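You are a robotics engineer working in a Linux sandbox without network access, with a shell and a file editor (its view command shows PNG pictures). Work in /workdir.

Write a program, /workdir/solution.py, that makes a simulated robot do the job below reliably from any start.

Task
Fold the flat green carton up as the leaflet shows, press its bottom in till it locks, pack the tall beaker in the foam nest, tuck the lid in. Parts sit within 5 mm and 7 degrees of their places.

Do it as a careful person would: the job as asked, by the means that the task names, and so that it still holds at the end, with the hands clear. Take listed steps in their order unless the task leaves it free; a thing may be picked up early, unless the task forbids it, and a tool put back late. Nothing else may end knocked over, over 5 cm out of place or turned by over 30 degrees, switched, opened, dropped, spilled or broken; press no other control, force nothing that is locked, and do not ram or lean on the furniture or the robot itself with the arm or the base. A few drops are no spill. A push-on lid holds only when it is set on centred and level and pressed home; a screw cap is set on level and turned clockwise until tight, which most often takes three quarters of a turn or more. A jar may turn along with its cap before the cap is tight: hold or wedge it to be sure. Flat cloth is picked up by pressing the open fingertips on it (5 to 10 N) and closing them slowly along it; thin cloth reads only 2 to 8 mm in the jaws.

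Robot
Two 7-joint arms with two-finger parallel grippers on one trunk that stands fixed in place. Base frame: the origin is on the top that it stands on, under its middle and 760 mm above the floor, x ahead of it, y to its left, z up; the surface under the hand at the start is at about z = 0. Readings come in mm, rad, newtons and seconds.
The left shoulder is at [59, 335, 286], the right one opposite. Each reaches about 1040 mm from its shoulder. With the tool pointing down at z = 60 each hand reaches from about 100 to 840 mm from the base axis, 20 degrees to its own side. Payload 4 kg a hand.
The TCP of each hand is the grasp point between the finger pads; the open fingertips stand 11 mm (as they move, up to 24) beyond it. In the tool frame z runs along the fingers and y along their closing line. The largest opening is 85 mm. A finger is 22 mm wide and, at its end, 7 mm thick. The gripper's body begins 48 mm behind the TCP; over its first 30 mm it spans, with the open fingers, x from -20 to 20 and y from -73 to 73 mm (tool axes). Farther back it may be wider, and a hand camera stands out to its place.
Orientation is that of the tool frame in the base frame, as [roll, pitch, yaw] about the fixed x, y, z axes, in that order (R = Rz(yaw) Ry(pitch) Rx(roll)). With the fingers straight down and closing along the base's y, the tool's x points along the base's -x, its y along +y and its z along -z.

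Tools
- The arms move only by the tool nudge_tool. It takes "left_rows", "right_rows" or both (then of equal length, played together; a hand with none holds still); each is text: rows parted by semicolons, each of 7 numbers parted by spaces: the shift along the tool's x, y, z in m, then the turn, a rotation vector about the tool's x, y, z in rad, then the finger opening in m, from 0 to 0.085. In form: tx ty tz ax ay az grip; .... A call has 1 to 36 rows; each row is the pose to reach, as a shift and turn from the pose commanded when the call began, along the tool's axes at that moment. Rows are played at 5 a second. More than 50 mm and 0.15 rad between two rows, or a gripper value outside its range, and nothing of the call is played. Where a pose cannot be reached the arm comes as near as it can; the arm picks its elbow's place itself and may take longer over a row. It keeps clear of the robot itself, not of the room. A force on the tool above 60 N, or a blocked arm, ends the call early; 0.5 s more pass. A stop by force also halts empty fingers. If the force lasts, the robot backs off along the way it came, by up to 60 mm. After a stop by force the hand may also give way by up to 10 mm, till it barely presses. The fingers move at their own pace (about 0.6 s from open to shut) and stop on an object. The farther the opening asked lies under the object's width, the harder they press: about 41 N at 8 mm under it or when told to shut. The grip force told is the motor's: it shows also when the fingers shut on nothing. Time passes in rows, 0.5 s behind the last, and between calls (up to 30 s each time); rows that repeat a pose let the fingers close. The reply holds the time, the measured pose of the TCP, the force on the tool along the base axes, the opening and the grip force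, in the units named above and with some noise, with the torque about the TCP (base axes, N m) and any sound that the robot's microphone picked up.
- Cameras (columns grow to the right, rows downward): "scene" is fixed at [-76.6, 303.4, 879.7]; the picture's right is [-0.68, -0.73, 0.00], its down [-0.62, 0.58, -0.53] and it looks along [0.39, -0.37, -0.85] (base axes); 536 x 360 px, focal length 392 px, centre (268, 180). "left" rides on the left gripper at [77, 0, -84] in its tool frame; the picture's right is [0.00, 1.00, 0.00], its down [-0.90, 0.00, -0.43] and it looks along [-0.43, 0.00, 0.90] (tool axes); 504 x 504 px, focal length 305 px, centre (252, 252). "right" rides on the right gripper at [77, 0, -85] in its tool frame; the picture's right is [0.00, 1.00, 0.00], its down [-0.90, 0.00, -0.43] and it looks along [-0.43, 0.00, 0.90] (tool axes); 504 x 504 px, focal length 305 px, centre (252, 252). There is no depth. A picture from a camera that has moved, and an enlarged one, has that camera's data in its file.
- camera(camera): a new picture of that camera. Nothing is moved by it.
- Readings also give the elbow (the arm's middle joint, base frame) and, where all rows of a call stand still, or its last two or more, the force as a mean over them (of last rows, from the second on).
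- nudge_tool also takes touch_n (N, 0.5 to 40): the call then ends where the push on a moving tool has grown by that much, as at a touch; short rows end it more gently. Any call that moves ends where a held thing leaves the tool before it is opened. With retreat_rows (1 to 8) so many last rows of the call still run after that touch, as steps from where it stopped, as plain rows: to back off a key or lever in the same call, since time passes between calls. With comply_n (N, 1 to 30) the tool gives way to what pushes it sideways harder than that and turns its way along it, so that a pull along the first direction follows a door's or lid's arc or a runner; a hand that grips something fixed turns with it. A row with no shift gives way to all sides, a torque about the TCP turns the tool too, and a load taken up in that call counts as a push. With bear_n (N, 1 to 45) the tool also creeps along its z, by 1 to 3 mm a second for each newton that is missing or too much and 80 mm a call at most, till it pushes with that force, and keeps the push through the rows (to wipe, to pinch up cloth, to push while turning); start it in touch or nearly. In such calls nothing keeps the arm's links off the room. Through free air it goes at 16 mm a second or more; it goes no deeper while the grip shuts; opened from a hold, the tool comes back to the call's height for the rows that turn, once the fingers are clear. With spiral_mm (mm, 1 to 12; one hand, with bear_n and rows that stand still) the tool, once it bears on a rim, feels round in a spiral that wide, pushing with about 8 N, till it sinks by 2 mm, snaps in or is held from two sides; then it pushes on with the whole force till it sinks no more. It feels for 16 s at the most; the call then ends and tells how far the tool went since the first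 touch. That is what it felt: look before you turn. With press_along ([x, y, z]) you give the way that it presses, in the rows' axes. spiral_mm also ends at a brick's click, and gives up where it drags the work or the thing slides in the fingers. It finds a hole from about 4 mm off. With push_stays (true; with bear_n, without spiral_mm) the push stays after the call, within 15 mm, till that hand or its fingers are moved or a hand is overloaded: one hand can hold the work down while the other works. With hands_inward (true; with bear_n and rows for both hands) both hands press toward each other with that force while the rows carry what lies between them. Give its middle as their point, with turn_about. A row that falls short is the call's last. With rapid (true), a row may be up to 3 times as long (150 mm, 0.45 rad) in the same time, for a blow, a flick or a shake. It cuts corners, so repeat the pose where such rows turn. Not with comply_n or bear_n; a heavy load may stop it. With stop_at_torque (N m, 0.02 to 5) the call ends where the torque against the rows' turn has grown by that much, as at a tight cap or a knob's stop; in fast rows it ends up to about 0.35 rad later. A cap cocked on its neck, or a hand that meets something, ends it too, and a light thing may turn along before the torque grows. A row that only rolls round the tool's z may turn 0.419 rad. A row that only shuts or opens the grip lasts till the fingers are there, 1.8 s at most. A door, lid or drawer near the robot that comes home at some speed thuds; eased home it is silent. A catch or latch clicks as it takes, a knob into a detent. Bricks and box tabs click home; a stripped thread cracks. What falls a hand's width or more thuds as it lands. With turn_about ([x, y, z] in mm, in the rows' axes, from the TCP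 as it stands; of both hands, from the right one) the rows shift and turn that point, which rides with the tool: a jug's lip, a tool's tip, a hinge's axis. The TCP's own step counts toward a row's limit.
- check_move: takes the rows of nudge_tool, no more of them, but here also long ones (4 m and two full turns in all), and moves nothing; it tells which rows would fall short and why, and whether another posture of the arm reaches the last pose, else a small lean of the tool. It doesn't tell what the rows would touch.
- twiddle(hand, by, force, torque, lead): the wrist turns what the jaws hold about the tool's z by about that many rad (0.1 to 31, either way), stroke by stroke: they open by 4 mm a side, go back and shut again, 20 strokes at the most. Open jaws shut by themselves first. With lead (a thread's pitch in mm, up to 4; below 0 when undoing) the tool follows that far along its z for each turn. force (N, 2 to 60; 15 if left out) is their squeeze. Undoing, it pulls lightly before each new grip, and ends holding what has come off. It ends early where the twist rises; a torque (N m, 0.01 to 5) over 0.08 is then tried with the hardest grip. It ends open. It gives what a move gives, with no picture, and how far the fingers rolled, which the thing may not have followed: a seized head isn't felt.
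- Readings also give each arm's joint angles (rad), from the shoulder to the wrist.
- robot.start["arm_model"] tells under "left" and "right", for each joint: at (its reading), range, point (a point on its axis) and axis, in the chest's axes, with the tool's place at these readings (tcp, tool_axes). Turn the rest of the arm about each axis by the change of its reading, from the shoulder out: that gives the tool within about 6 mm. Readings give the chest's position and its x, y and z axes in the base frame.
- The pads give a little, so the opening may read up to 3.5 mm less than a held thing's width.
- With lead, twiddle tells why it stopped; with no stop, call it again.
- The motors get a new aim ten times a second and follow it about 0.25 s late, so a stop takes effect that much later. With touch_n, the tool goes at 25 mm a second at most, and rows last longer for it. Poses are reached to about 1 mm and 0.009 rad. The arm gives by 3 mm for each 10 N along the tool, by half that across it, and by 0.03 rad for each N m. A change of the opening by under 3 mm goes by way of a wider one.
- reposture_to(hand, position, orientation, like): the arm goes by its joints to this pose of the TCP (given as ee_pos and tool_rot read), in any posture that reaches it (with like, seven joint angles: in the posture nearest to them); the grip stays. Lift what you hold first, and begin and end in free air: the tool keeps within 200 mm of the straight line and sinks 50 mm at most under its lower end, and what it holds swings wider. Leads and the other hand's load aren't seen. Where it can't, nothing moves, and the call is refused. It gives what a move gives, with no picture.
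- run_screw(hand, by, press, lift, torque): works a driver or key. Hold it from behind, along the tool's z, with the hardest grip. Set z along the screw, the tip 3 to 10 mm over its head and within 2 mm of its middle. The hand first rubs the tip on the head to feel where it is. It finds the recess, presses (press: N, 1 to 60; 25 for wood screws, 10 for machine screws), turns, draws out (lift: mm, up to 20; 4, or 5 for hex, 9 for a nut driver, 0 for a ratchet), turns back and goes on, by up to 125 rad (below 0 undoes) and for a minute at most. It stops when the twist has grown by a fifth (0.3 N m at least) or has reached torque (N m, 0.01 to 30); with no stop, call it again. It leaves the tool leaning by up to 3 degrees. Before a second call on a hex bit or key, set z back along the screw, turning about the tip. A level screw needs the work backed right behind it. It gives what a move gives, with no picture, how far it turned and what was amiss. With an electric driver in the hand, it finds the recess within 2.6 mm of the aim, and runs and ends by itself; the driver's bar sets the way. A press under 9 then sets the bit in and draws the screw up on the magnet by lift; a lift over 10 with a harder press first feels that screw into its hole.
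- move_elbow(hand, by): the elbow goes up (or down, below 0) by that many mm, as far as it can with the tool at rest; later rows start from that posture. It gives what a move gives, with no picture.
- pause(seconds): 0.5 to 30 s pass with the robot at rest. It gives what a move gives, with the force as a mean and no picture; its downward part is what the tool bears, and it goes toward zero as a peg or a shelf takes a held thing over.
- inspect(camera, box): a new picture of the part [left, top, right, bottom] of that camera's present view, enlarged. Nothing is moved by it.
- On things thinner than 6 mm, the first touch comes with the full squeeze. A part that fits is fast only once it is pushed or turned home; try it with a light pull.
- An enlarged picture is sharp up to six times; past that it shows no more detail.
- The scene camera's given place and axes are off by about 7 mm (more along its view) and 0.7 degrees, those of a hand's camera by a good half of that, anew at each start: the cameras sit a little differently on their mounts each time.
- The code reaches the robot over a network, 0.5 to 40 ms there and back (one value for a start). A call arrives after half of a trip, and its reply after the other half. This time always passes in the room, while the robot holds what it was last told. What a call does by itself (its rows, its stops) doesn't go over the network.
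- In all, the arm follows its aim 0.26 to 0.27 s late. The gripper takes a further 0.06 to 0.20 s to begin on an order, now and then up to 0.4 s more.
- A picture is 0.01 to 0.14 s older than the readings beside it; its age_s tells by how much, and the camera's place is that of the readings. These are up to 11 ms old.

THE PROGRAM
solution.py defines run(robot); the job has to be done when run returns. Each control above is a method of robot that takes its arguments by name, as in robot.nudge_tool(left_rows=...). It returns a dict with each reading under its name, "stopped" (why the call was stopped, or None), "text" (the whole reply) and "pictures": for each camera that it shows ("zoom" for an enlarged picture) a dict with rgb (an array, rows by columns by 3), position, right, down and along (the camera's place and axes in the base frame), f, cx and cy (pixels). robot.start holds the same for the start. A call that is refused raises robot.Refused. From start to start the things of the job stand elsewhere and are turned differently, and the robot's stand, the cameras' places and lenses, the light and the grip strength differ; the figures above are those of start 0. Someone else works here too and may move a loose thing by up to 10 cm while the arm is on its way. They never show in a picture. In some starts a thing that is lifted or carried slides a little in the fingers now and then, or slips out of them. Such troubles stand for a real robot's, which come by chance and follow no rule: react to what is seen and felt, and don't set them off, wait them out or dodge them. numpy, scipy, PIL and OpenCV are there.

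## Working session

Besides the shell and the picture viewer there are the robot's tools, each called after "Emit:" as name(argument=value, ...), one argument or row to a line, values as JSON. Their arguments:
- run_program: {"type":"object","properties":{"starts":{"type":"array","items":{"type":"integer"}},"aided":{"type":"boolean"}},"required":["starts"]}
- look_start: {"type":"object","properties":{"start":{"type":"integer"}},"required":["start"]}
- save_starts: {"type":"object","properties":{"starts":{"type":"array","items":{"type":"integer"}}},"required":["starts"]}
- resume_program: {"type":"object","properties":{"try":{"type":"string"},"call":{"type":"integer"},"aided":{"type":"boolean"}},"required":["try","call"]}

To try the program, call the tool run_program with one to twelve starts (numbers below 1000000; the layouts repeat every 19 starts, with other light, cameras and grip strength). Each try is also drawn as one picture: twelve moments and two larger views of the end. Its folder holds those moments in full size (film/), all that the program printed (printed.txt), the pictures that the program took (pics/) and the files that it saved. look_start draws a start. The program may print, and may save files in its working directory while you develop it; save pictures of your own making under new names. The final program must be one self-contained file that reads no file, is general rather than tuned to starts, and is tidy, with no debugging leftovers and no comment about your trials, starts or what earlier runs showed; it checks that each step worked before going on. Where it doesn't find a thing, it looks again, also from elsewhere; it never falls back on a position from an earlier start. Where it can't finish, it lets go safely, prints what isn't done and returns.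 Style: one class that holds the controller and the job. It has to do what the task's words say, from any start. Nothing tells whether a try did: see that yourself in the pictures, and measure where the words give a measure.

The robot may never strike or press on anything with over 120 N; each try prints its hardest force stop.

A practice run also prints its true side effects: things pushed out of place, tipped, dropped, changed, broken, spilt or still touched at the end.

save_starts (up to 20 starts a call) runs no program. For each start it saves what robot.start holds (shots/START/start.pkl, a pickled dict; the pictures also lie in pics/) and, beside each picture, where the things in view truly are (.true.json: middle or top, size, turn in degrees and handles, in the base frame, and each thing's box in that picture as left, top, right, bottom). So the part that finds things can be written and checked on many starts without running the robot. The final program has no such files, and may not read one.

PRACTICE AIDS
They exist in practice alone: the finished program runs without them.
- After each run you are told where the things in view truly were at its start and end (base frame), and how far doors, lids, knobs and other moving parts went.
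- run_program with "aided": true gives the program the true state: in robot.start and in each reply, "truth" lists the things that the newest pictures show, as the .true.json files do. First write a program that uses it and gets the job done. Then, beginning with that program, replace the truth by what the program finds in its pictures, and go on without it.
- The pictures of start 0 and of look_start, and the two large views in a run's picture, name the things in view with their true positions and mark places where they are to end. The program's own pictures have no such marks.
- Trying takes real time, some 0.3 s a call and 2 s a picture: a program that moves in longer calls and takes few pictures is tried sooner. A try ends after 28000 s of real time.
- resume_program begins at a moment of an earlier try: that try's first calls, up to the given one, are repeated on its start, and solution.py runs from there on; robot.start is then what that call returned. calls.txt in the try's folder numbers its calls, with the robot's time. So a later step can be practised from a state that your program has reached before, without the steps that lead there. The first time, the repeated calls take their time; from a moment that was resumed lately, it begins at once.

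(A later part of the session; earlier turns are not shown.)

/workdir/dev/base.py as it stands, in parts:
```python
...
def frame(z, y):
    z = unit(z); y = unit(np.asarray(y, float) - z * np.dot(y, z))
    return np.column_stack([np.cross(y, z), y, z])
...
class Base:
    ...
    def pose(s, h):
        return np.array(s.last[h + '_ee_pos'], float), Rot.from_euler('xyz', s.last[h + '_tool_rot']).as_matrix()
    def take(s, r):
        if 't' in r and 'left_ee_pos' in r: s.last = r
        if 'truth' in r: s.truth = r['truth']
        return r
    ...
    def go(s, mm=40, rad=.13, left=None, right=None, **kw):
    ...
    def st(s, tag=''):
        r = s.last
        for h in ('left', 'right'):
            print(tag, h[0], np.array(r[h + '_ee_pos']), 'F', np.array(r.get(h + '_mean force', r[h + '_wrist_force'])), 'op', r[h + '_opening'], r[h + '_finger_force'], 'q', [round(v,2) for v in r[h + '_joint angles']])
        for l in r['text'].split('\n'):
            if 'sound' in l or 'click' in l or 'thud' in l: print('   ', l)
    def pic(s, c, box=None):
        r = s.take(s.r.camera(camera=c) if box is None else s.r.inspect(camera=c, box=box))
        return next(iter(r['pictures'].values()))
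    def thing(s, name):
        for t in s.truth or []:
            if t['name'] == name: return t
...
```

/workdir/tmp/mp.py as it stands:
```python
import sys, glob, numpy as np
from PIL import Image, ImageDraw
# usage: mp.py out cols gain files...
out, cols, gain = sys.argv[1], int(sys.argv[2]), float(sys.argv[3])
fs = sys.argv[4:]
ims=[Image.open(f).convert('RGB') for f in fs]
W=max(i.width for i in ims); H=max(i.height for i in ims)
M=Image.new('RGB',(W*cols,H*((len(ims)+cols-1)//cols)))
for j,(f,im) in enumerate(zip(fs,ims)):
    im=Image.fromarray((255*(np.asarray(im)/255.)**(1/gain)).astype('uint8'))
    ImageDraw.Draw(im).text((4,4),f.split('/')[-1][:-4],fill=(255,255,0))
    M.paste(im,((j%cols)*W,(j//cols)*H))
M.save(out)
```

View /workdir/tmp/m.png

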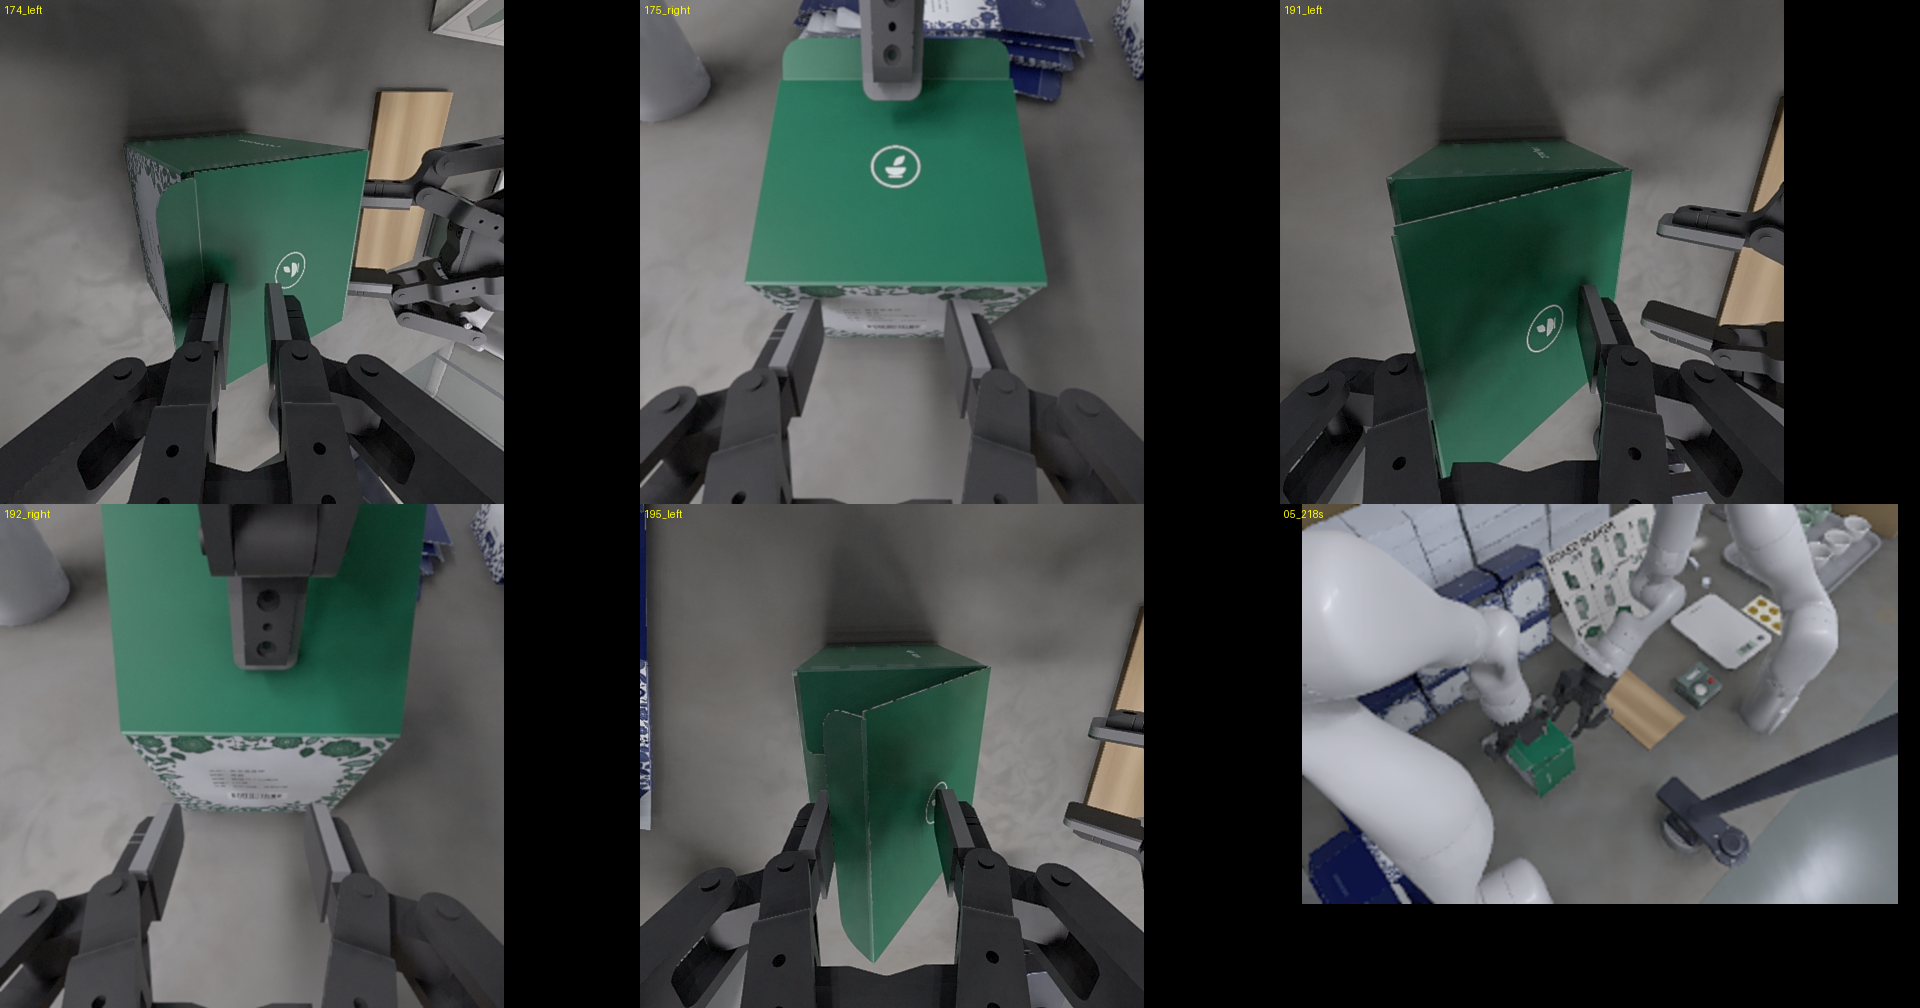

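```bash
cd /workdir; for r in 009 010 011 012 013 014 015 016 017 021 022 023; do echo "== $r"; sed -n '/^def run/,$p' runs/${r}_start0/solution.py; done
```

```text
== 009
def run(robot):
    b = Base(robot)
    b.grip['left']=15
    off=np.array([-90,140,0.])
    def at(c,yaw,tilt=0):
        F=rot(Z,yaw); R=rot(F[:,0],tilt)@frame(-Z,F[:,0])
        return np.array(c)-F@off, R
    b.go(right=[((330,-400,400),)],left=[at((330,80,400),44)])
    b.go(left=[at((330,80,400),y) for y in range(44,-181,-16)],mm=49,rad=.149)
    b.go(left=[((330,110,340),at((0,0,0),180,18)[1])]); b.st(); b.a()
    b.jump('right',(390,-230,340),frame([0,1,0],[0,0,1]))
    b.mv('right',g=30)
    b.pic('right'); b.pic('scene'); b.a(); print(b.front()); b.st()
== 010
def run(robot):
    b = Base(robot)
    b.grip['left']=15
    off=np.array([-90,140,0.])
    def at(c,yaw,tilt=0):
        F=rot(Z,yaw); R=rot(F[:,0],tilt)@frame(-Z,F[:,0])
        return np.array(c)-F@off, R
    b.go(right=[((390,-330,400),down(60))],left=[at((330,80,400),44)])
    b.go(left=[at((330,80,400),y) for y in range(44,181,17)],right=[((390,-290,400),down(90),30)],mm=49,rad=.149)
    b.go(left=[((330,150,340),at((0,0,0),180,20)[1])],right=[((390,-230,340),frame([0,1,0],[0,0,1]))]); b.st(); b.a()
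    b.pic('right'); b.pic('scene'); b.a(); print(b.front()); b.st()
== 011
def run(robot):
    b = Base(robot)
    b.grip['left']=15
    off=np.array([-90,140,0.])
    def at(c,yaw,tilt=0):
        F=rot(Z,yaw); R=rot(F[:,0],tilt)@frame(-Z,F[:,0])
        return np.array(c)-F@off, R
    b.go(right=[((400,-300,400),down(-90),30),((400,-300,400),down(-180))],left=[at((330,100,380),y) for y in range(61,181,17)],mm=49,rad=.149)
    b.go(left=[((350,150,340),at((0,0,0),180,20)[1])],right=[((400,-280,400),down(-260)),((390,-230,340),frame([0,1,0],[0,0,1]))],mm=49,rad=.149); b.st(); b.a()
    b.pic('right'); b.pic('scene'); b.a(); print(b.front())
    c,F=b.front(); u,v,w=F.T
    P=lambda a,bb,z: c+F@[a,bb,z]
    R=frame(-v,w)
    b.go(right=[(P(-20,200,7),R,30),(P(-20,90,7),)]); b.a()
    b.pic('right')
    b.go(right=[(P(-20,62,7),)],mm=8); b.a()
    b.go(right=[(P(-20,62,0),None,5)]*3,mm=8); b.a()
    for vv in (50,40,30,24):
        b.go(right=[(P(-20,vv,0),)],mm=5); b.a(vv)
    for uu in (0,15,25,30,33):
        b.go(right=[(P(uu,24,0),)],mm=5); b.a(uu)
    b.go(right=[(None,None,0)]*3); b.a(); b.st(); print(b.front()[0]-c)
    b.pic('right'); b.pic('scene')
== 012
def run(robot):
    b = Base(robot)
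    b.grip['left']=15; b.grip['right']=5
    c=np.array([391.,34,344]); F=np.array([[-1,0,0],[0,-1,0],[0,0,1.]]); u,v,w=F.T
    P=lambda a,bb,z: c+F@[a,bb,z]
    b.cmd['right']=(P(33,24,0),frame(-v,w))
    b.pic('scene'); b.pic('right')
    for uu in (36,39,41):
        b.go(right=[(P(uu,24,0),)],mm=5); b.a(uu)
    b.go(right=[(None,None,0)]*3); b.a(); print(b.front()[0]-c)
    b.go(left=[(None,None,40)]*2); b.a(); print(b.front()[0]-c)
    R=frame(v,u)
    b.go(left=[(b.cmd['left'][0]+[0,50,30],),(P(0,-190,20),R,0)]); b.a(); b.st()
    b.pic('left'); b.a()
    def arc(d,r=32):
        n=np.radians(d); return (P(0,-60-r*np.cos(n)-24,-r*np.sin(n)+11),)
    b.go(left=[(P(0,-140,20),),arc(0)])
    for top in (60,90,115,135):
        b.go(left=[arc(d) for d in range(15,top+1,15)]+[arc(top)]*3); b.a(top); print(b.last['left_mean force'])
        b.go(left=[arc(d) for d in range(top,-1,-15)]); b.a('rel')
    b.take(robot.pause(seconds=3)); b.a()
    b.go(left=[(P(0,-190,20),)])
    b.pic('left')
== 013
def run(robot):
    b = Base(robot)
    b.grip['left']=0; b.grip['right']=0
    c=np.array([390.,33,344]); F=np.array([[-1,0,0],[0,-1,0],[0,0,1.]]); u,v,w=F.T
    P=lambda a,bb,z: c+F@[a,bb,z]
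    T=lambda a,d,z: (P(a,-60+d-24,z),)     # fingertip: a across, d depth past the bottom plane, z from the front wall
    def A(tag):
        b.a(tag); print('      F',b.last['left_wrist_force'], [l for l in b.last['text'].split('\n') if 'sound' in l])
    b.pic('left'); b.pic('scene')
    b.go(left=[T(0,-32,0),T(0,-16,-18),T(0,-6,-28)],mm=10); A('n')
    for d in (-2,1,3):
        b.go(left=[T(0,d,-30)]); A(d)
    b.go(left=[T(0,-70,-30)]); A('rel')
    for sg in (1,-1):
        def arc(d,r=36):
            n=np.radians(d); return T(sg*(53.5-r*np.sin(n)+7*np.cos(n)),-r*np.cos(n),-72)
        b.go(left=[T(sg*70,-70,-72),T(sg*70,-36,-72)]+[arc(d) for d in range(0,106,15)]); A('hook')
        b.go(left=[T(sg*20,-70,-72)]); A('rel')
    b.pic('left')
    def arc(d,r=42):
        n=np.radians(d); return T(0,-r*np.cos(n),-97+r*np.sin(n)-11*np.cos(n))
    b.go(left=[T(0,-85,-72),T(0,-85,-115),T(0,-42,-115)])
    for d in (10,20,30,45,60,75,90,100,110,118):
        b.go(left=[arc(d)]); A(d)
        if np.linalg.norm(b.last['left_wrist_force'])>12: break
    b.go(left=[T(0,-90,-60)]); A('rel')
    b.pic('left')
== 014
def run(robot):
    b = Base(robot)
    b.grip['left']=15; b.grip['right']=30
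    b.pic('right'); b.pic('scene')
    c,F=b.front(); F=np.array([[-1,0,0],[0,-1,0],[0,0,1.]]); u,v,w=F.T; print(c)
    P=lambda a,bb,z: c+F@[a,bb,z]
    def E(a,s,z,phi,g):
        R=rot(u,phi)@frame(-v,w)
        return P(a,60-s,z)-R[:,2]*23+R[:,1]*g/2, R, g
    print(E(0,0,0,30,20)[1][:,2])
    b.go(right=[E(-30,-150,60,30,20),E(-30,-20,10,30,20)]); b.a()
    b.pic('right')
    b.go(right=[E(-30,-5,-3,30,20),E(-30,9,-7,30,20)],mm=5); b.a('in')
    b.go(right=[E(-30,11,-5,20,16),E(-30,13,-3,10,10),E(-30,15,-2,0,4)]); b.a('level')
    b.go(right=[E(-30,66,-2,0,4)],mm=8); b.a('deep'); b.st()
    for uu in (0,25,35,38,40,41,42,43,44):
        b.go(right=[E(uu,66,-2,0,4)],mm=6); b.a(uu); print('     ',b.last['right_wrist_force'],b.last['left_wrist_force'],b.last['right_ee_pos'],b.front()[0])
== 015
def run(robot):
    b = Base(robot)
    b.grip['left']=0; b.grip['right']=0
    b.go(left=[(b.cmd['left'][0]+[0,50,0],)])
    b.pic('left'); b.pic('scene')
    c,F=b.front(); u,v,w=F.T; print(c,F.round(3).tolist())
    T=lambda a,s,z: c+F@[a,-60-s-23.5,z]
    R=frame(v,u)
    def hook(sg,d,r=32):
        n=np.radians(d); k=np.clip((d-60)/60,0,1)
        return (T(sg*(52.5-r*np.sin(n)+7-14*k),r*np.cos(n),-76),R)
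    for sg in (1,-1):
        b.go(left=[(T(sg*70,75,-76),R),(T(sg*70,32,-76),)])
        for lo,hi in ((0,90),(105,135),(150,165)):
            b.go(left=[hook(sg,d) for d in range(lo,hi+1,15)]+[hook(sg,hi)]*2); b.a(hi); print(b.last['left_mean force'])
        b.go(left=[hook(sg,135),hook(sg,105),(T(0,0,-76),),(T(0,75,-76),)]); b.a('rel')
    b.pic('left')
== 016
def run(robot):
    b = Base(robot)
    b.grip['left']=0; b.grip['right']=0
    b.pic('left')
    c,F=b.front(); u,v,w=F.T
    c=np.array([390.,32,344]); F=np.array([[-0.999, -0.04, 0.009], [0.04, -0.999, -0.02], [0.01, -0.02, 1.0]]); u,v,w=F.T
    T=lambda a,s,z: c+F@[a,-60-s-23.5,z]
    R=frame(v,u)
    def tg(d,r=48):
        n=np.radians(d)
        if d<=90: return (T(0,r*np.cos(n),-97+r*np.sin(n)-11),R)
        return (T(0,(r-22)/np.tan(n),-97+r-11),R)
    b.go(left=[(T(0,80,-116),R),(T(0,48,-116),)])
    for ds in ((0,10),(20,),(30,),(45,60),(75,90),(100,),(106,),(112,),(118,)):
        b.go(left=[tg(d) for d in ds]+[tg(ds[-1])]*2); b.a(ds); print(b.last['left_mean force'],[l for l in b.last['text'].split('\n') if 'sound' in l or 'click' in l or 'heard' in l])
        if np.linalg.norm(b.last['left_mean force'])>12: break
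    b.go(left=[(b.cmd['left'][0]-v*70,)]); b.a('rel'); print([l for l in b.last['text'].split('\n') if 'sound' in l or 'click' in l or 'heard' in l])
    b.pic('left')
== 017
def run(robot):
    b = Base(robot)
    b.grip['left']=0; b.grip['right']=0
    print(robot.start['text'][-600:])
    b.pic('left')
    c,F=b.front()
    p,R=b.cmd['right']; rel=R.T@(c-p); Q=R.T@F
    G=np.column_stack([[-1,0,0],[0,0,1],[0,1,0]]); R1=G@Q.T
    tgt=np.array([300,170,60.])
    b.go(left=[((400,260,400),None,40),((400,330,400),down(90)),((400,330,400),down(180))],right=[(p+[0,0,20],),(tgt+[0,-50,120]-R1@rel,R1),(tgt+[0,0,15]-R1@rel,)])
    b.go(right=[(tgt+[0,0,-3]-R1@rel,)],mm=4,touch_n=2); b.st(); b.a()
    b.go(right=[(None,None,12)]*2)
    p=b.cmd['right'][0]
    b.go(right=[(p+[10,0,0],),(p+[20,0,130],)],mm=20)
    b.go(right=[((350,-250,380),down(0),85)]); 
    b.go(left=[b.cam_pose((300,120,120),(0,-.5,-1),300,(1,0,0))]); b.st()
    b.pic('left'); b.a()
    b.go(left=[b.cam_pose((198,-94,56),(0,0,-1),300,(0,-1,0))]); b.st()
    b.pic('left'); b.pic('left',[170,170,334,334]); print(b.thing('foam nest'),b.thing('tall beaker'))
== 021
def run(robot):
    b = Base(robot)
    b.take(robot.pause(seconds=.6)); b.cmd={h:b.pose(h) for h in b.cmd}
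    b.grip['left']=40; b.grip['right']=85
    def N(nm,tag=''):
        t=b.thing(nm); print('   ',nm,tag,t and (t['centre'],t['yaw'],t['tilt']),b.last.get('left_mean force',b.last['left_wrist_force']),b.last['left_opening'],[l for l in b.last['text'].split('\n') if not l.startswith(('left','right','t:','chest'))])
    c=np.array([301.8,122,120]); w=np.array([0,1,0.]); u=np.array([-1.,0,0])
    # flare
    R=down(90)
    b.go(left=[((200,-50,330),),(c+Z*200+w*10,R,70),(c+Z*60+w*10,),(c+Z*5+w*10,),(c+Z*5+w*10,None,85)]); b.pic('left'); b.a()
    for z in (-10,-20,-28):
        b.go(left=[(c+Z*z+w*10,)],mm=5,touch_n=5); b.a(z); print(b.last['left_wrist_force'])
    b.go(left=[(c+Z*200+w*10,)]); b.a('up')
    n=np.array([198,-94,56.]); a=np.radians(-68); L=np.array([np.cos(a),np.sin(a),0]); S=np.cross(Z,L)
    R=frame(-Z,-S)
    b.go(left=[(n+S*37.2+Z*250,R,42),(n+S*37.2+Z*60,),(n+S*37.2+Z*8,)]+[(None,)]*2,mm=35)
    b.go(left=[(None,None,8)]*4); b.pic('left'); N('foam nest')
    R=frame(-Z,[0,-1,0])
    b.go(left=[(n+S*37.2+Z*260,),(c+w*80+Z*200,R),(c+w*45+Z*105,)]+[(None,)]*3)
    b.pic('left'); N('foam nest'); b.a()
    t=np.array(b.thing('foam nest')['centre']); off=b.pose('left')[0]-t; print(off)
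    for z,d,tl in ((50,6,5),(26,6,5),(26,-2,5),(15,-2,0),(-8,-1,0)):
        Q=rot(u,-tl)
        b.go(left=[(c+Q@off+w*d+Z*z,Q@R)],mm=8,touch_n=4); N('foam nest',z); b.a()
    b.go(left=[(None,None,40)]*3); N('foam nest','open')
    b.go(left=[(c+off+Z*200,)]); N('foam nest','up'); b.a()
    k=np.array([344,-71,100.]); R=down(180)
    b.go(left=[(k+Z*200,R,80),(k+Z*50,),(k-Z*3,)]+[(None,)]*3,mm=35); N('tall beaker')
    b.go(left=[(None,None,48)]*4)
    b.go(left=[(k+Z*260,)]+[(None,)]*6,mm=30); N('tall beaker','up')
    R=down(180+60)
    b.go(left=[(c+Z*240,R),(c+Z*100,)]+[(None,)]*2); b.pic('left'); N('tall beaker'); N('foam nest')
    t=np.array(b.thing('tall beaker')['centre']); off=b.pose('left')[0]-t; print(off); c[:2]=b.thing('foam nest')['centre'][:2]
    for z in (-10,-40,-55,-68):
        r=b.go(left=[(c+off+Z*z,)],mm=10 if z>-20 else 5,touch_n=5 if z<-20 else 20); N('tall beaker',z)
        if r['stopped']: break
    r=b.go(left=[(None,None,66)]*3); N('tall beaker','open')
    b.go(left=[(c+Z*120,)]); N('tall beaker','up'); b.a(); b.pic('left')
== 022
def run(robot):
    b = Base(robot)
    b.take(robot.pause(seconds=.6)); b.cmd={h:b.pose(h) for h in b.cmd}
    b.grip['left']=66; b.grip['right']=85
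    b.pic('left'); b.a(); print(b.thing('foam nest'),b.thing('tall beaker'))
    t=b.thing('green beaker carton'); a=np.radians(t['yaw']); u=np.array([np.cos(a),np.sin(a),0]); w=np.cross(u,Z)
    c=np.array(t['centre'])*[1,1,0]+w*49.5+u*1
    P=lambda a,f,z: c+u*a+w*f+Z*z
    R=frame(-Z,-u)
    def dust(sg,d,r=30):
        n=np.radians(d); k=np.clip((d-60)/40,0,1)
        return (P(sg*(53.5-r*np.sin(n)+7-14*k),15,120.5+r*np.cos(n)+23.5),R)
    for sg in (1,-1):
        b.go(left=[(P(sg*78,15,215),R,0),(P(sg*78,15,174),)]+[dust(sg,d) for d in (0,20,40,60,80,95,108,108)]); b.a(sg)
        b.go(left=[(P(sg*15,15,215),)]); b.a('rel')
    b.pic('left')
    def claw(f,z,gam,g):
        R=rot(u,-gam*np.sign(np.dot(np.cross(u,Z),w))*-1)@frame(-Z,-w)
        R=frame(-Z*np.cos(np.radians(gam))-w*np.sin(np.radians(gam)),-w)
        return (P(0,f,z)-R[:,2]*23.5+R[:,1]*g/2,R,g)
    print(claw(0,0,0,10)[1][:,0])
    def lid(e,r,gam):
        e=np.radians(e); return claw(-48.5+r*np.cos(e)-7*np.sin(e),121.5+r*np.sin(e)+max(0,7*np.sin(np.radians(gam))),gam,15)
    b.go(left=[claw(0,270,0,15),claw(-85,270,0,15),claw(-85,205,-10,15),lid(90,85,-10),lid(75,85,-10),lid(60,85,-5)]); b.a(60)
    b.go(left=[lid(45,85,5),lid(30,85,15),lid(15,85,25),lid(4,88,35)],mm=15); b.a(4); b.pic('left'); b.st()
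    Rr=frame(w*.866-Z*.5,u); 
    if Rr[2,0]<0: Rr=frame(w*.866-Z*.5,-u)
    b.sim('right',[(P(0,-150,200),Rr),(P(0,-72,105),Rr)])
== 023
def run(robot):
    b = Base(robot)
    b.take(robot.pause(seconds=.6)); b.cmd={h:b.pose(h) for h in b.cmd}
    b.grip['left']=15; b.grip['right']=85
    t0=b.last['t']; r=b.take(robot.move_elbow(hand='left',by=300)); print(r['t']-t0,r['left_elbow'],r['text'][:150]); b.st()
    b.pic('left')
    t=b.thing('green beaker carton'); a=np.radians(t['yaw']); u=np.array([np.cos(a),np.sin(a),0]); w=np.cross(u,Z)
    c=np.array(t['centre'])*[1,1,0]+w*49.5+u*1
    P=lambda a,f,z: c+u*a+w*f+Z*z
    def claw(f,z,gam,g):
        R=frame(-Z*np.cos(np.radians(gam))-w*np.sin(np.radians(gam)),-w)
        return (P(0,f,z)-R[:,2]*23.5+R[:,1]*g/2,R,g)
    def lid(e,r,gam):
        e=np.radians(e); return claw(-48.5+r*np.cos(e)-7*np.sin(e),121.5+r*np.sin(e)+max(0,7*np.sin(np.radians(gam))),gam,15)
    def tuck(e,tau,r=10,gam=30,g=17):
        e,d=np.radians([e,e-tau]); return claw(-48.5+96*np.cos(e)+r*np.cos(d)-.5*np.sin(d),121+96*np.sin(e)+r*np.sin(d)+.5*np.cos(d),gam,g)
    b.go(left=[lid(45,85,5),lid(30,85,15),lid(15,85,25),lid(4,88,30)],mm=15); b.a(4); print(b.last['left_elbow'])
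    Rr=frame(w*.766-Z*.643,u)
    if Rr[2,0]<0: Rr=frame(w*.766-Z*.643,-u)
    b.go(right=[(None,None,50)]*2)
    t0=b.last['t']; b.jump('right',P(0,-130,170),Rr); print(b.last['t']-t0)
    b.go(right=[(P(0,-49.5-18*.766-7,112),)],mm=20); b.st(); b.a()
    b.go(left=[claw(57,127,30,17)]); b.a('out')
    for e,tau in ((0,30),(1.5,60),(5,76),(10,87),(13,92),(13,104),(9,101)):
        b.go(left=[tuck(e,tau)]*2,mm=4); b.a((e,tau)); print(b.last['left_wrist_force'],b.last['right_wrist_force'])
    b.pic('left'); b.pic('right')
    p,R=b.cmd['left']; B=p+R[:,2]*23.5+R[:,1]*8.5
    def bb(B,g): return (B-R[:,2]*23.5-R[:,1]*g/2,R,g)
    b.go(left=[bb(B,24),bb(B,32),bb(B,32)]); b.a('open')
    B[2]=120
    b.go(left=[bb(B,32)],mm=3,touch_n=5); b.a('down'); b.st()
    b.go(left=[(b.cmd['left'][0]+Z*60+w*30,)],right=[(P(0,-130,170),)]); b.a('end'); b.pic('left')
```

```bash
cd /workdir; sed -n 95,125p runs/022_start0/calls.txt | cut -c1-150; cat runs/022_start0/printed.txt | head -20; cat runs/021_start0/printed.txt | cut -c1-250
```

```text
95 142.8 s nudge_tool
96 142.8 s camera
97 144.2 s nudge_tool
98 145.7 s nudge_tool
99 146.6 s nudge_tool
100 147.7 s nudge_tool
101 149.1 s nudge_tool
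102 150.7 s nudge_tool
103 152.4 s nudge_tool
104 156.3 s nudge_tool
105 158.1 s nudge_tool
106 161.6 s nudge_tool
107 165.1 s nudge_tool
108 165.1 s camera
109 168.4 s nudge_tool
110 170.1 s nudge_tool
111 171.6 s nudge_tool
112 172.7 s nudge_tool
113 173.8 s pause
114 173.8 s camera
115 177.4 s nudge_tool
116 178.5 s nudge_tool
117 181.6 s nudge_tool
118 182.8 s nudge_tool
119 182.8 s camera
120 187.5 s nudge_tool
121 190.6 s nudge_tool
122 190.6 s camera
     t 173.8 wall 89.0 {'first dust': -4.9, 'lid': -1.6, 'notched': 89.8, 'second dust': -9.6, 'second hooked': 89.8, 'tongue': 89.6, 'tuck': -26.7} [([303.0, 72.0, 60.0], -180.0, 90)]
{'name': 'foam nest', 'centre': [301.0, 123.0, 28.0], 'size': [103.0, 93.0, 48.0], 'yaw': 1.0, 'tilt': 2, 'foot_top_z': [2.0, 53.0]} {'name': 'tall beaker', 'centre': [299.0, 123.0, 61.0], 'size': [58.0, 58.0, 92.0], 'yaw': -75.0, 'tilt': 2, 'foot_top_z': [14.0, 109.0]}
  OFF left [1.9 3.1 2. ] 0.2 []
    1 t 177.4 wall 89.0 {'first dust': 100.5, 'notched': 89.8, 'second dust': -9.6, 'second hooked': 89.8, 'tongue': 89.6, 'tuck': -26.7} [([303.0, 73.0, 60.0], 180.0, 90)]
    rel t 178.5 wall 89.0 {'first dust': 50.6, 'notched': 89.8, 'second dust': -9.6, 'second hooked': 89.8, 'tongue': 89.6, 'tuck': -26.7} [([303.0, 73.0, 60.0], 180.0, 90)]
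    -1 t 181.6 wall 89.0 {'first dust': 50.6, 'notched': 89.8, 'second dust': 100.9, 'second hooked': 89.8, 'tongue': 89.6, 'tuck': -26.7} [([303.0, 73.0, 60.0], 180.0, 90)]
    rel t 182.8 wall 89.0 {'first dust': 50.6, 'notched': 89.8, 'second dust': 51.0, 'second hooked': 89.8, 'tongue': 89.6, 'tuck': -26.7} [([303.0, 73.0, 60.0], 180.0, 90)]
[1. 0. 0.]
    60 t 187.5 wall 89.0 {'first dust': 50.6, 'lid': 30.4, 'notched': 89.8, 'second dust': 50.9, 'second hooked': 89.8, 'tongue': 89.6, 'tuck': -22.0} [([303.0, 73.0, 60.0], 180.0, 90)]
STOP stopped in row 8 (left hand): the arm was blocked (upper arm on something outside); the commanded pose is now the measured one
    4 t 190.6 wall 89.0 {'first dust': 85.8, 'lid': 82.9, 'notched': 89.8, 'second dust': 86.0, 'second hooked': 89.8, 'tongue': 89.6, 'tuck': -21.6} [([303.0, 73.0, 60.0], 180.0, 90)]
 l [301.3 168.2 160.4] F [ 0.2  0.2 -0.3] op 14.7 0.1 q [-1.01, 0.8, -1.53, 2.4, 0.61, 0.51, -0.89]
 r [ 352.9 -250.2  380.4] F [-0.1  0.2 -0.3] op 85.7 0.1 q [-0.9, 0.57, -1.91, 1.62, -2.61, -1.71, -0.99]
   sim right [-0.71, 1.02, -1.38, 2.47, -3.23, 0.07, -1.75] elbow [ 324. -569.  510.]
   sim right [-0.3, 1.29, -1.11, 2.43, -3.15, 0.46, -1.67] elbow [ 442. -458.  408.]
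   margin [2.17, 0.91, 1.2, 0.05, -0.17, 0.38, 1.3]
     t 127.5 wall 90.6 {'first dust': -20.6, 'lid': 8.3, 'notched': 89.9, 'second dust': -21.2, 'second hooked': 89.8, 'tongue': 89.8, 'tuck': -46.9} [([303.0, 73.0, 60.0], -180.0, 90)]
STOP stopped in row 2 (left hand): the force on the tool changed by as much as was asked; the commanded pose now lies on the row's line, as far along as the tool got
    -10 t 128.5 wall 90.0 {'first dust': -23.0, 'lid': 8.8, 'notched': 89.9, 'second dust': -22.3, 'second hooked': 89.8, 'tongue': 89.8, 'tuck': -50.0} [([303.0, 73.0, 60.0], 180.0, 90)]
[-0.4, -0.8, 3.7]
STOP stopped in row 2 (left hand): the force on the tool changed by as much as was asked; the commanded pose now lies on the row's line, as far along as the tool got
    -20 t 129.5 wall 89.2 {'first dust': -22.6, 'lid': 8.8, 'notched': 89.9, 'second dust': -21.7, 'second hooked': 89.8, 'tongue': 89.8, 'tuck': -47.3} [([304.0, 74.0, 60.0], 179.0, 90)]
[-0.2, 1.4, 1.6]
STOP stopped in row 2 (left hand): the force on the tool changed by as much as was asked; the commanded pose now lies on the row's line, as far along as the tool got
    -28 t 130.4 wall 89.0 {'first dust': -22.3, 'lid': 8.3, 'notched': 89.9, 'second dust': -20.6, 'second hooked': 89.8, 'tongue': 89.8, 'tuck': -44.8} [([304.0, 75.0, 60.0], 179.0, 90)]
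[0.5, 0.4, 0.1]
    up t 132.0 wall 89.0 {'first dust': -4.9, 'lid': 1.4, 'notched': 89.9, 'second dust': -9.6, 'second hooked': 89.8, 'tongue': 89.8, 'tuck': -26.8} [([304.0, 75.0, 60.0], 179.0, 90)]
    foam nest  ([197.0, -94.0, 32.0], -68.0, 0) [-0.07, -0.07, -0.34] 16.2 []
    foam nest  ([301.0, 127.0, 198.0], 0.0, 1) [0.11, -0.6, -1.05] 16.2 []
     t 142.8 wall 89.0 {'first dust': -4.9, 'lid': 1.4, 'notched': 89.9, 'second dust': -9.6, 'second hooked': 89.8, 'tongue': 89.8, 'tuck': -26.8} [([304.0, 75.0, 60.0], 179.0, 90)]
[-0.7 38.4 29.8]
    foam nest 50 ([301.0, 128.0, 171.0], 0.0, 5) [-0.4, -0.7, -0.6] 16.2 []
     t 144.2 wall 89.0 {'first dust': -4.9, 'lid': 1.4, 'notched': 89.9, 'second dust': -9.6, 'second hooked': 89.8, 'tongue': 89.8, 'tuck': -26.8} [([304.0, 75.0, 60.0], 179.0, 90)]
    foam nest 26 ([300.0, 127.0, 147.0], 0.0, 5) [0.0, 1.0, 0.6] 16.2 []
     t 145.7 wall 89.0 {'first dust': -4.9, 'lid': 1.3, 'notched': 89.9, 'second dust': -9.6, 'second hooked': 89.8, 'tongue': 89.8, 'tuck': -26.8} [([303.0, 75.0, 60.0], 179.0, 90)]
    foam nest 26 ([301.0, 119.0, 147.0], 0.0, 5) [-0.1, 0.0, 0.2] 16.2 []
     t 146.6 wall 89.0 {'first dust': -4.9, 'lid': -2.9, 'notched': 89.9, 'second dust': -9.6, 'second hooked': 89.8, 'tongue': 89.8, 'tuck': -26.7} [([303.0, 72.0, 60.0], -180.0, 90)]
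    foam nest 15 ([301.0, 120.0, 135.0], 0.0, 1) [-0.2, 0.2, 1.0] 16.2 []
     t 147.7 wall 89.0 {'first dust': -4.9, 'lid': -1.5, 'notched': 89.9, 'second dust': -9.6, 'second hooked': 89.8, 'tongue': 89.8, 'tuck': -26.7} [([303.0, 72.0, 60.0], -180.0, 90)]
    foam nest -8 ([301.0, 121.0, 113.0], 0.0, 1) [0.4, -0.3, -0.3] 16.2 []
     t 149.1 wall 89.0 {'first dust': -4.9, 'lid': -1.5, 'notched': 89.9, 'second dust': -9.6, 'second hooked': 89.8, 'tongue': 89.8, 'tuck': -26.7} [([303.0, 72.0, 60.0], -180.0, 90)]
    foam nest open ([301.0, 123.0, 28.0], 1.0, 2) [-0.12, -0.23, -0.17] 40.0 []
    foam nest up ([301.0, 123.0, 28.0], 1.0, 2) [0.6, 0.7, -0.3] 40.0 []
     t 152.4 wall 89.0 {'first dust': -4.9, 'lid': -1.3, 'second dust': -9.6, 'tuck': -26.7} [([303.0, 72.0, 60.0], -180.0, 90)]
    tall beaker  ([344.0, -71.0, 54.0], -138.0, 0) [0.0, -0.05, -0.39] 79.8 []
    tall beaker up ([343.0, -72.0, 317.0], -138.0, 0) [-0.04, 0.27, -1.02] 56.6 []
  OFF left [ 0.9 -2.7  2.9] 0.3 []
    tall beaker  ([303.0, 119.0, 181.0], -78.0, 1) [0.6, 0.09, -2.24] 56.6 []
    foam nest  ([301.0, 123.0, 28.0], 1.0, 2) [0.6, 0.09, -2.24] 56.6 []
[-0.3  0.3 41.9]
    tall beaker -10 ([299.0, 123.0, 109.0], -78.0, 1) [-0.3, -0.8, -0.2] 56.6 []
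STOP stopped in row 6 (left hand): the force on the tool changed by as much as was asked; the commanded pose now lies on the row's line, as far along as the tool got
    tall beaker -40 ([301.0, 123.0, 92.0], -78.0, 1) [0.3, 0.2, -1.8] 56.6 ["stopped in row 6 (left hand): the force on the tool changed by as much as was asked; the commanded pose now lies on the row's line, as far along as the tool got"]
    tall beaker open ([299.0, 123.0, 62.0], -75.0, 2) [-0.09, 0.04, -0.25] 66.4 []
    tall beaker up ([299.0, 123.0, 61.0], -75.0, 2) [0.1, 0.3, 0.0] 66.4 []
     t 172.7 wall 89.0 {'first dust': -4.9, 'lid': -1.6, 'notched': 89.8, 'second dust': -9.6, 'second hooked': 89.8, 'tongue': 89.6, 'tuck': -26.7} [([303.0, 72.0, 60.0], -180.0, 90)]
```

```bash
cd /workdir; cat > dev/t3.py <<'EOF'
def run(robot):
    b = Base(robot)
    b.take(robot.pause(seconds=.6)); b.cmd={h:b.pose(h) for h in b.cmd}
    b.grip['left']=66; b.grip['right']=85
    b.take(robot.move_elbow(hand='left',by=300)); b.pic('left')
    t=b.thing('green beaker carton'); a=np.radians(t['yaw']); u=np.array([np.cos(a),np.sin(a),0]); w=np.cross(u,Z)
    c=np.array(t['centre'])*[1,1,0]+u*1+Z*120.5; print(c)
    P=lambda a,f,z: c+u*a+w*f+Z*z
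    L=lambda g: 10.5+57*(np.cos(np.arcsin(g/114-.1045))-.766)
    D=lambda e: w*np.cos(np.radians(e))+Z*np.sin(np.radians(e))
    def A(tag):
        d={t['name'][20:24]:t['now'] for t in b.truth if t['name'].startswith('green beaker carton ')}
        print(tag,'lid',d.get('lid'),'tuck',d.get('tuck'),'dust',d.get('firs'),b.thing('green beaker carton')['centre'][1],b.last['left_wrist_force'][1:],b.last['left_opening'],[l for l in b.last['text'].split('\n') if not l.startswith(('left','right','t:','chest'))])
        return d
    def T(e,d,s,g,side=0):
        R=frame(-D(d),D(d+90)); return (c+D(e)*98+D(d)*(s+L(g))+D(d+90)*side,R,g)
    b.go(left=[(P(0,60,180),None,40),T(90,90,40,40),T(90,90,4,40)]+[T(90,90,4,3)]*3); A('grip')
    for e,d in ((110,75),(130,60),(150,45)):
        b.go(left=[T(e,d,4,3)]*2,mm=15); A((e,d))
    b.go(left=[T(150,45,4,12),T(150,45,40,12),T(135,70,70,19)],mm=20); d=A('rel')
    e=90-d['lid']
    b.go(left=[T(e,e,40,19,-3)]); b.pic('left'); A('over')
    for s,g in ((10,19),(2,19),(-4,19),(-9,14),(-14,8),(-20,4),(-22,0)):
        b.go(left=[T(e,e,s,g,6.5-g/2 if s>0 else 1-g/2)]*2,mm=6); A((s,g))
    b.go(left=[T(e,e,-22,0)]*2); A('sq'); b.pic('left')
    b.go(left=[T(e,e,-22,30,-10)]*2+[T(e,e,40,30,-10)],mm=20); A('rel'); b.pic('left')
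EOF
cat dev/base.py dev/t3.py > solution.py
```

```text
(no output)
```

Emit:
resume_program(
  try="022_start0",
  call=114,
  aided=true,
)

```text
start 0: the program ran to its end; ended at 199 s after 21 calls; force stops 0; side effects: none; picture: runs/026_start0/film.png
truly, at the start (base frame, mm): green beaker carton middle [248.0, 69.0, 0.0], turned 44.0 degrees; foam nest middle [198.0, -94.0, 32.0], turned -68.0 degrees; tall beaker middle [344.0, -71.0, 54.0], turned -138.0 degrees; tuck flap middle [557.0, 163.0, 235.0], turned to 63.0 degrees (shut 90.0, open 0.0); front wall middle [561.0, 163.0, 178.0], turned to 89.9 degrees (shut 0.0, open 90.0); lid middle [610.0, 163.0, 242.0], turned to 87.2 degrees (shut 90.0, open -15.0); other side wall middle [611.0, 217.0, 180.0], turned to 89.9 degrees (shut 0.0, open 90.0); tuck flap middle [563.0, 167.0, 111.0], turned to 58.0 degrees (shut 90.0, open 0.0); notched bottom flap middle [591.0, 163.0, 122.0], turned to 89.9 degrees (shut 90.0, open 0.0); tuck flap middle [570.0, 285.0, 133.0], turned to 86.0 degrees (shut 90.0, open 0.0); second dust flap middle [613.0, 81.0, 242.0], turned to 80.0 degrees (shut 90.0, open 0.0); other side wall middle [616.0, 101.0, 179.0], turned to 89.9 degrees (shut 0.0, open 90.0); first dust flap middle [614.0, -106.0, 242.0], turned to 80.0 degrees (shut 90.0, open 0.0); tuck flap middle [572.0, -71.0, 270.0], turned to 78.0 degrees (shut 90.0, open 0.0); tuck flap middle [570.0, 46.0, 267.0], turned to 87.0 degrees (shut 90.0, open 0.0); lid middle [617.0, 167.0, 120.0], turned to 90.1 degrees (shut 90.0, open -15.0)
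truly, at the end (base frame, mm): green beaker carton middle [302.0, 86.0, 60.0], turned -180.0 degrees; foam nest middle [300.0, 136.0, 27.0], turned 1.0 degrees; tall beaker middle [298.0, 135.0, 61.0], turned -75.0 degrees; green beaker carton tuck flap middle [302.0, 33.0, 213.0], turned to 20.2 degrees (shut 90.0, open 0.0); green beaker carton lid middle [302.0, 60.0, 162.0], turned to -31.6 degrees (shut 90.0, open 0.0); green beaker carton first dust flap middle [244.0, 138.0, 139.0], turned to -4.8 degrees (shut 90.0, open 0.0); green beaker carton second dust flap middle [359.0, 139.0, 139.0], turned to -9.6 degrees (shut 90.0, open 0.0); green beaker carton other side wall middle [355.0, 136.0, 59.0], turned to 89.0 degrees (shut 90.0, open 4.0); green beaker carton side wall middle [246.0, 135.0, 59.0], turned to 89.0 degrees (shut 90.0, open 4.0); tuck flap middle [572.0, -71.0, 270.0], turned to 78.0 degrees (shut 90.0, open 0.0); green beaker carton front wall middle [300.0, 185.0, 58.0], turned to 89.0 degrees (shut 90.0, open 4.0); front wall middle [566.0, 46.0, 178.0], turned to 89.9 degrees (shut 0.0, open 90.0); green beaker carton bottom tongue flap middle [302.0, 113.0, 1.0], turned to 89.6 degrees (shut 90.0, open 0.0); front wall middle [568.0, -71.0, 178.0], turned to 90.0 degrees (shut 0.0, open 90.0); green beaker carton second hooked bottom flap middle [336.0, 120.0, 2.0], turned to 89.8 degrees (shut 90.0, open 0.0); beaker board middle [282.0, -132.0, 4.0], turned -89.0 degrees
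truly, parts that move: tuck flap turns from 90 (shut) to 0 (open) degrees: 63 at the start, 63 to 63 on the way, 63 at the end; front wall turns from 0 (shut) to 90 (open) degrees: 89.9 at the start, 89.9 to 89.9 on the way, 89.9 at the end; lid turns from 90 (shut) to -15 (open) degrees: 87.2 at the start, 87.2 to 87.2 on the way, 87.2 at the end; other side wall turns from 0 (shut) to 90 (open) degrees: 89.9 at the start, 89.9 to 89.9 on the way, 89.9 at the end; tuck flap turns from 90 (shut) to 0 (open) degrees: 58 at the start, 58 to 58 on the way, 58 at the end; notched bottom flap turns from 90 (shut) to 0 (open) degrees: 89.9 at the start, 89.9 to 89.9 on the way, 89.9 at the end; tuck flap turns from 90 (shut) to 0 (open) degrees: 86 at the start, 86 to 86 on the way, 86 at the end; second dust flap turns from 90 (shut) to 0 (open) degrees: 80 at the start, 80 to 80 on the way, 80 at the end
[302.   72.  120.5]
grip lid 1.4 tuck -1.4 dust -4.9 72.0 [0.2, -0.3] 0.7 []
(110, 75) lid -18.6 tuck 33.5 dust -4.9 72.0 [0.0, 0.7] 0.7 []
(130, 60) lid -40.1 tuck 70.1 dust -4.9 74.0 [0.0, -0.6] 0.7 []
(150, 45) lid -58.5 tuck 103.3 dust -4.9 71.0 [-0.2, 0.1] 0.7 []
rel lid -31.4 tuck 52.4 dust -4.9 71.0 [0.1, 0.4] 18.8 []
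  OFF left [-1.1  3.8  3.5] 1.2 []
over lid -31.4 tuck 52.4 dust -4.9 71.0 [-0.1, -0.3] 18.8 []
  OFF left [0.3 2.6 3.8] 1.2 []
(10, 19) lid -31.4 tuck 52.4 dust -4.9 71.0 [0.2, 0.0] 18.8 []
  OFF left [0.1 3.4 2.4] 1.2 []
(2, 19) lid -31.4 tuck 52.4 dust -4.9 71.0 [-0.2, -0.3] 18.8 []
  OFF left [-0.4  4.   2.4] 1.2 []
(-4, 19) lid -29.0 tuck 52.3 dust -4.9 72.0 [-0.4, -0.5] 18.8 []
  OFF left [0.1 3.8 2.5] 1.0 []
(-9, 14) lid -29.3 tuck 42.9 dust -4.9 73.0 [-0.1, 0.7] 13.9 []
(-14, 8) lid -32.0 tuck 26.1 dust -4.8 77.0 [-0.5, -0.1] 7.9 []
  OFF left [0.5 1.7 6.3] 1.1 []
(-20, 4) lid -31.9 tuck 2.1 dust -4.8 80.0 [-2.3, 7.1] 1.1 []
  OFF left [0.6 2.4 5. ] 0.9 []
(-22, 0) lid -36.3 tuck 8.2 dust -4.8 86.0 [-2.1, 5.1] 1.5 []
  OFF left [0.6 2.1 4.8] 0.9 []
sq lid -35.9 tuck 7.8 dust -4.8 86.0 [-3.1, 4.9] 1.5 []
rel lid -31.6 tuck 20.2 dust -4.8 86.0 [0.7, -0.5] 29.9 []
```

```bash
cd /workdir; ls runs/026_start0/pics runs/026_start0/film; cat runs/026_start0/calls.txt | tail -22 | tr '\n' ';'; python3 tmp/mp.py tmp/m.png 3 1.5 $(ls runs/026_start0/pics/*.png | tail -3)
```

```text
runs/026_start0/film:
00_172s.png
01_172s.png
02_182s.png
03_182s.png
04_182s.png
05_182s.png
06_191s.png
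07_191s.png
08_191s.png
09_191s.png
10_199s.png
11_199s.png

runs/026_start0/pics:
152_left.json
152_left.png
155_left.json
155_left.png
163_left.json
163_left.png
173_left.json
173_left.png
175_left.json
175_left.png
114 173.8 s camera;115 174.9 s pause;116 176.2 s move_elbow;117 176.2 s camera;118 180.3 s nudge_tool;119 181.6 s nudge_tool;120 183.0 s nudge_tool;121 184.3 s nudge_tool;122 186.4 s nudge_tool;123 188.4 s nudge_tool;124 188.4 s camera;125 190.2 s nudge_tool;126 191.3 s nudge_tool;127 192.4 s nudge_tool;128 193.4 s nudge_tool;129 194.3 s nudge_tool;130 195.4 s nudge_tool;131 196.4 s nudge_tool;132 197.3 s nudge_tool;133 197.3 s camera;134 199.0 s nudge_tool;135 199.0 s camera;
```

View /workdir/tmp/m.png

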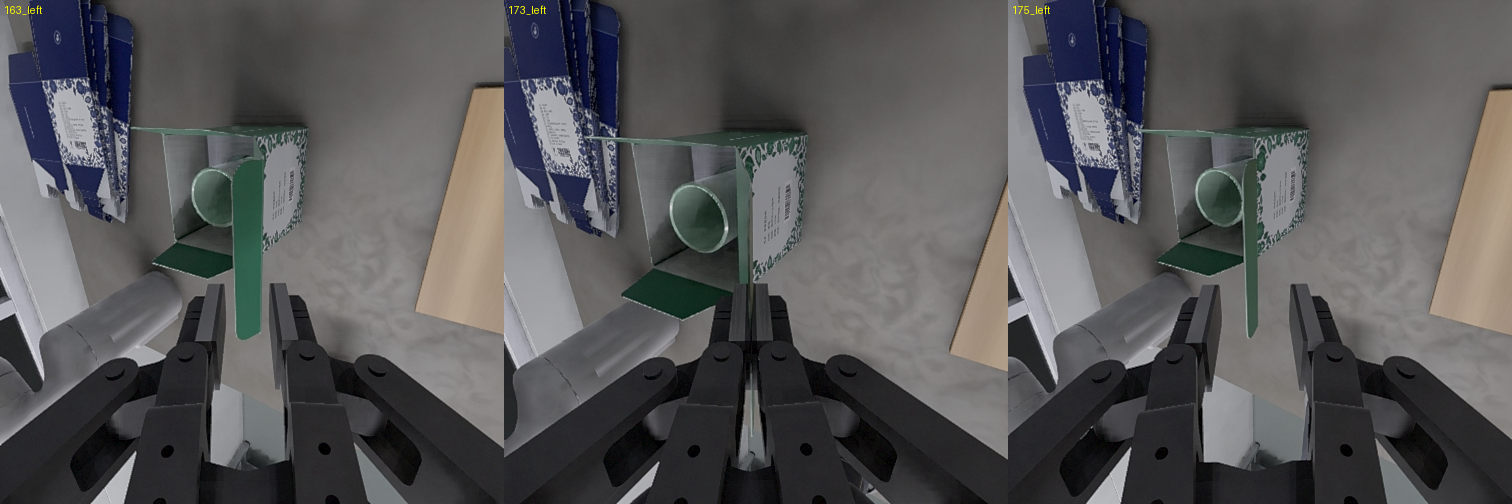

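```bash
cd /workdir; python3 - <<'EOF'
s=open('dev/t3.py').read()
i=s.index("    b.go(left=[(P(0,60,180)")
s=s[:i].replace("b.grip['left']=66","b.grip['left']=19").replace("b.take(robot.move_elbow(hand='left',by=300)); ","")+'''    b.go(right=[((380,-400,420),)]); d=A('rel')
    e=90-d['lid']
    b.go(left=[T(e,e,40,19,2)]); b.st(); A('over')
    for s,g,k in ((10,19,11),(2,19,11),(-4,19,9),(-9,16,5),(-14,10,2),(-20,5,1),(-22,0,0)):
        b.go(left=[T(e,e,s,g,k-g/2)]*2,mm=6); A((s,g))
    b.go(left=[T(e,e,-22,0)]*2); A('sq'); b.pic('left')
    b.go(left=[T(e,e,-22,50,-15)]*2+[T(e,e,40,50,-15)],mm=20); A('rel'); b.pic('left')
'''
open('dev/t3.py','w').write(s)
EOF
cat dev/base.py dev/t3.py > solution.py
```

```text
(no output)
```

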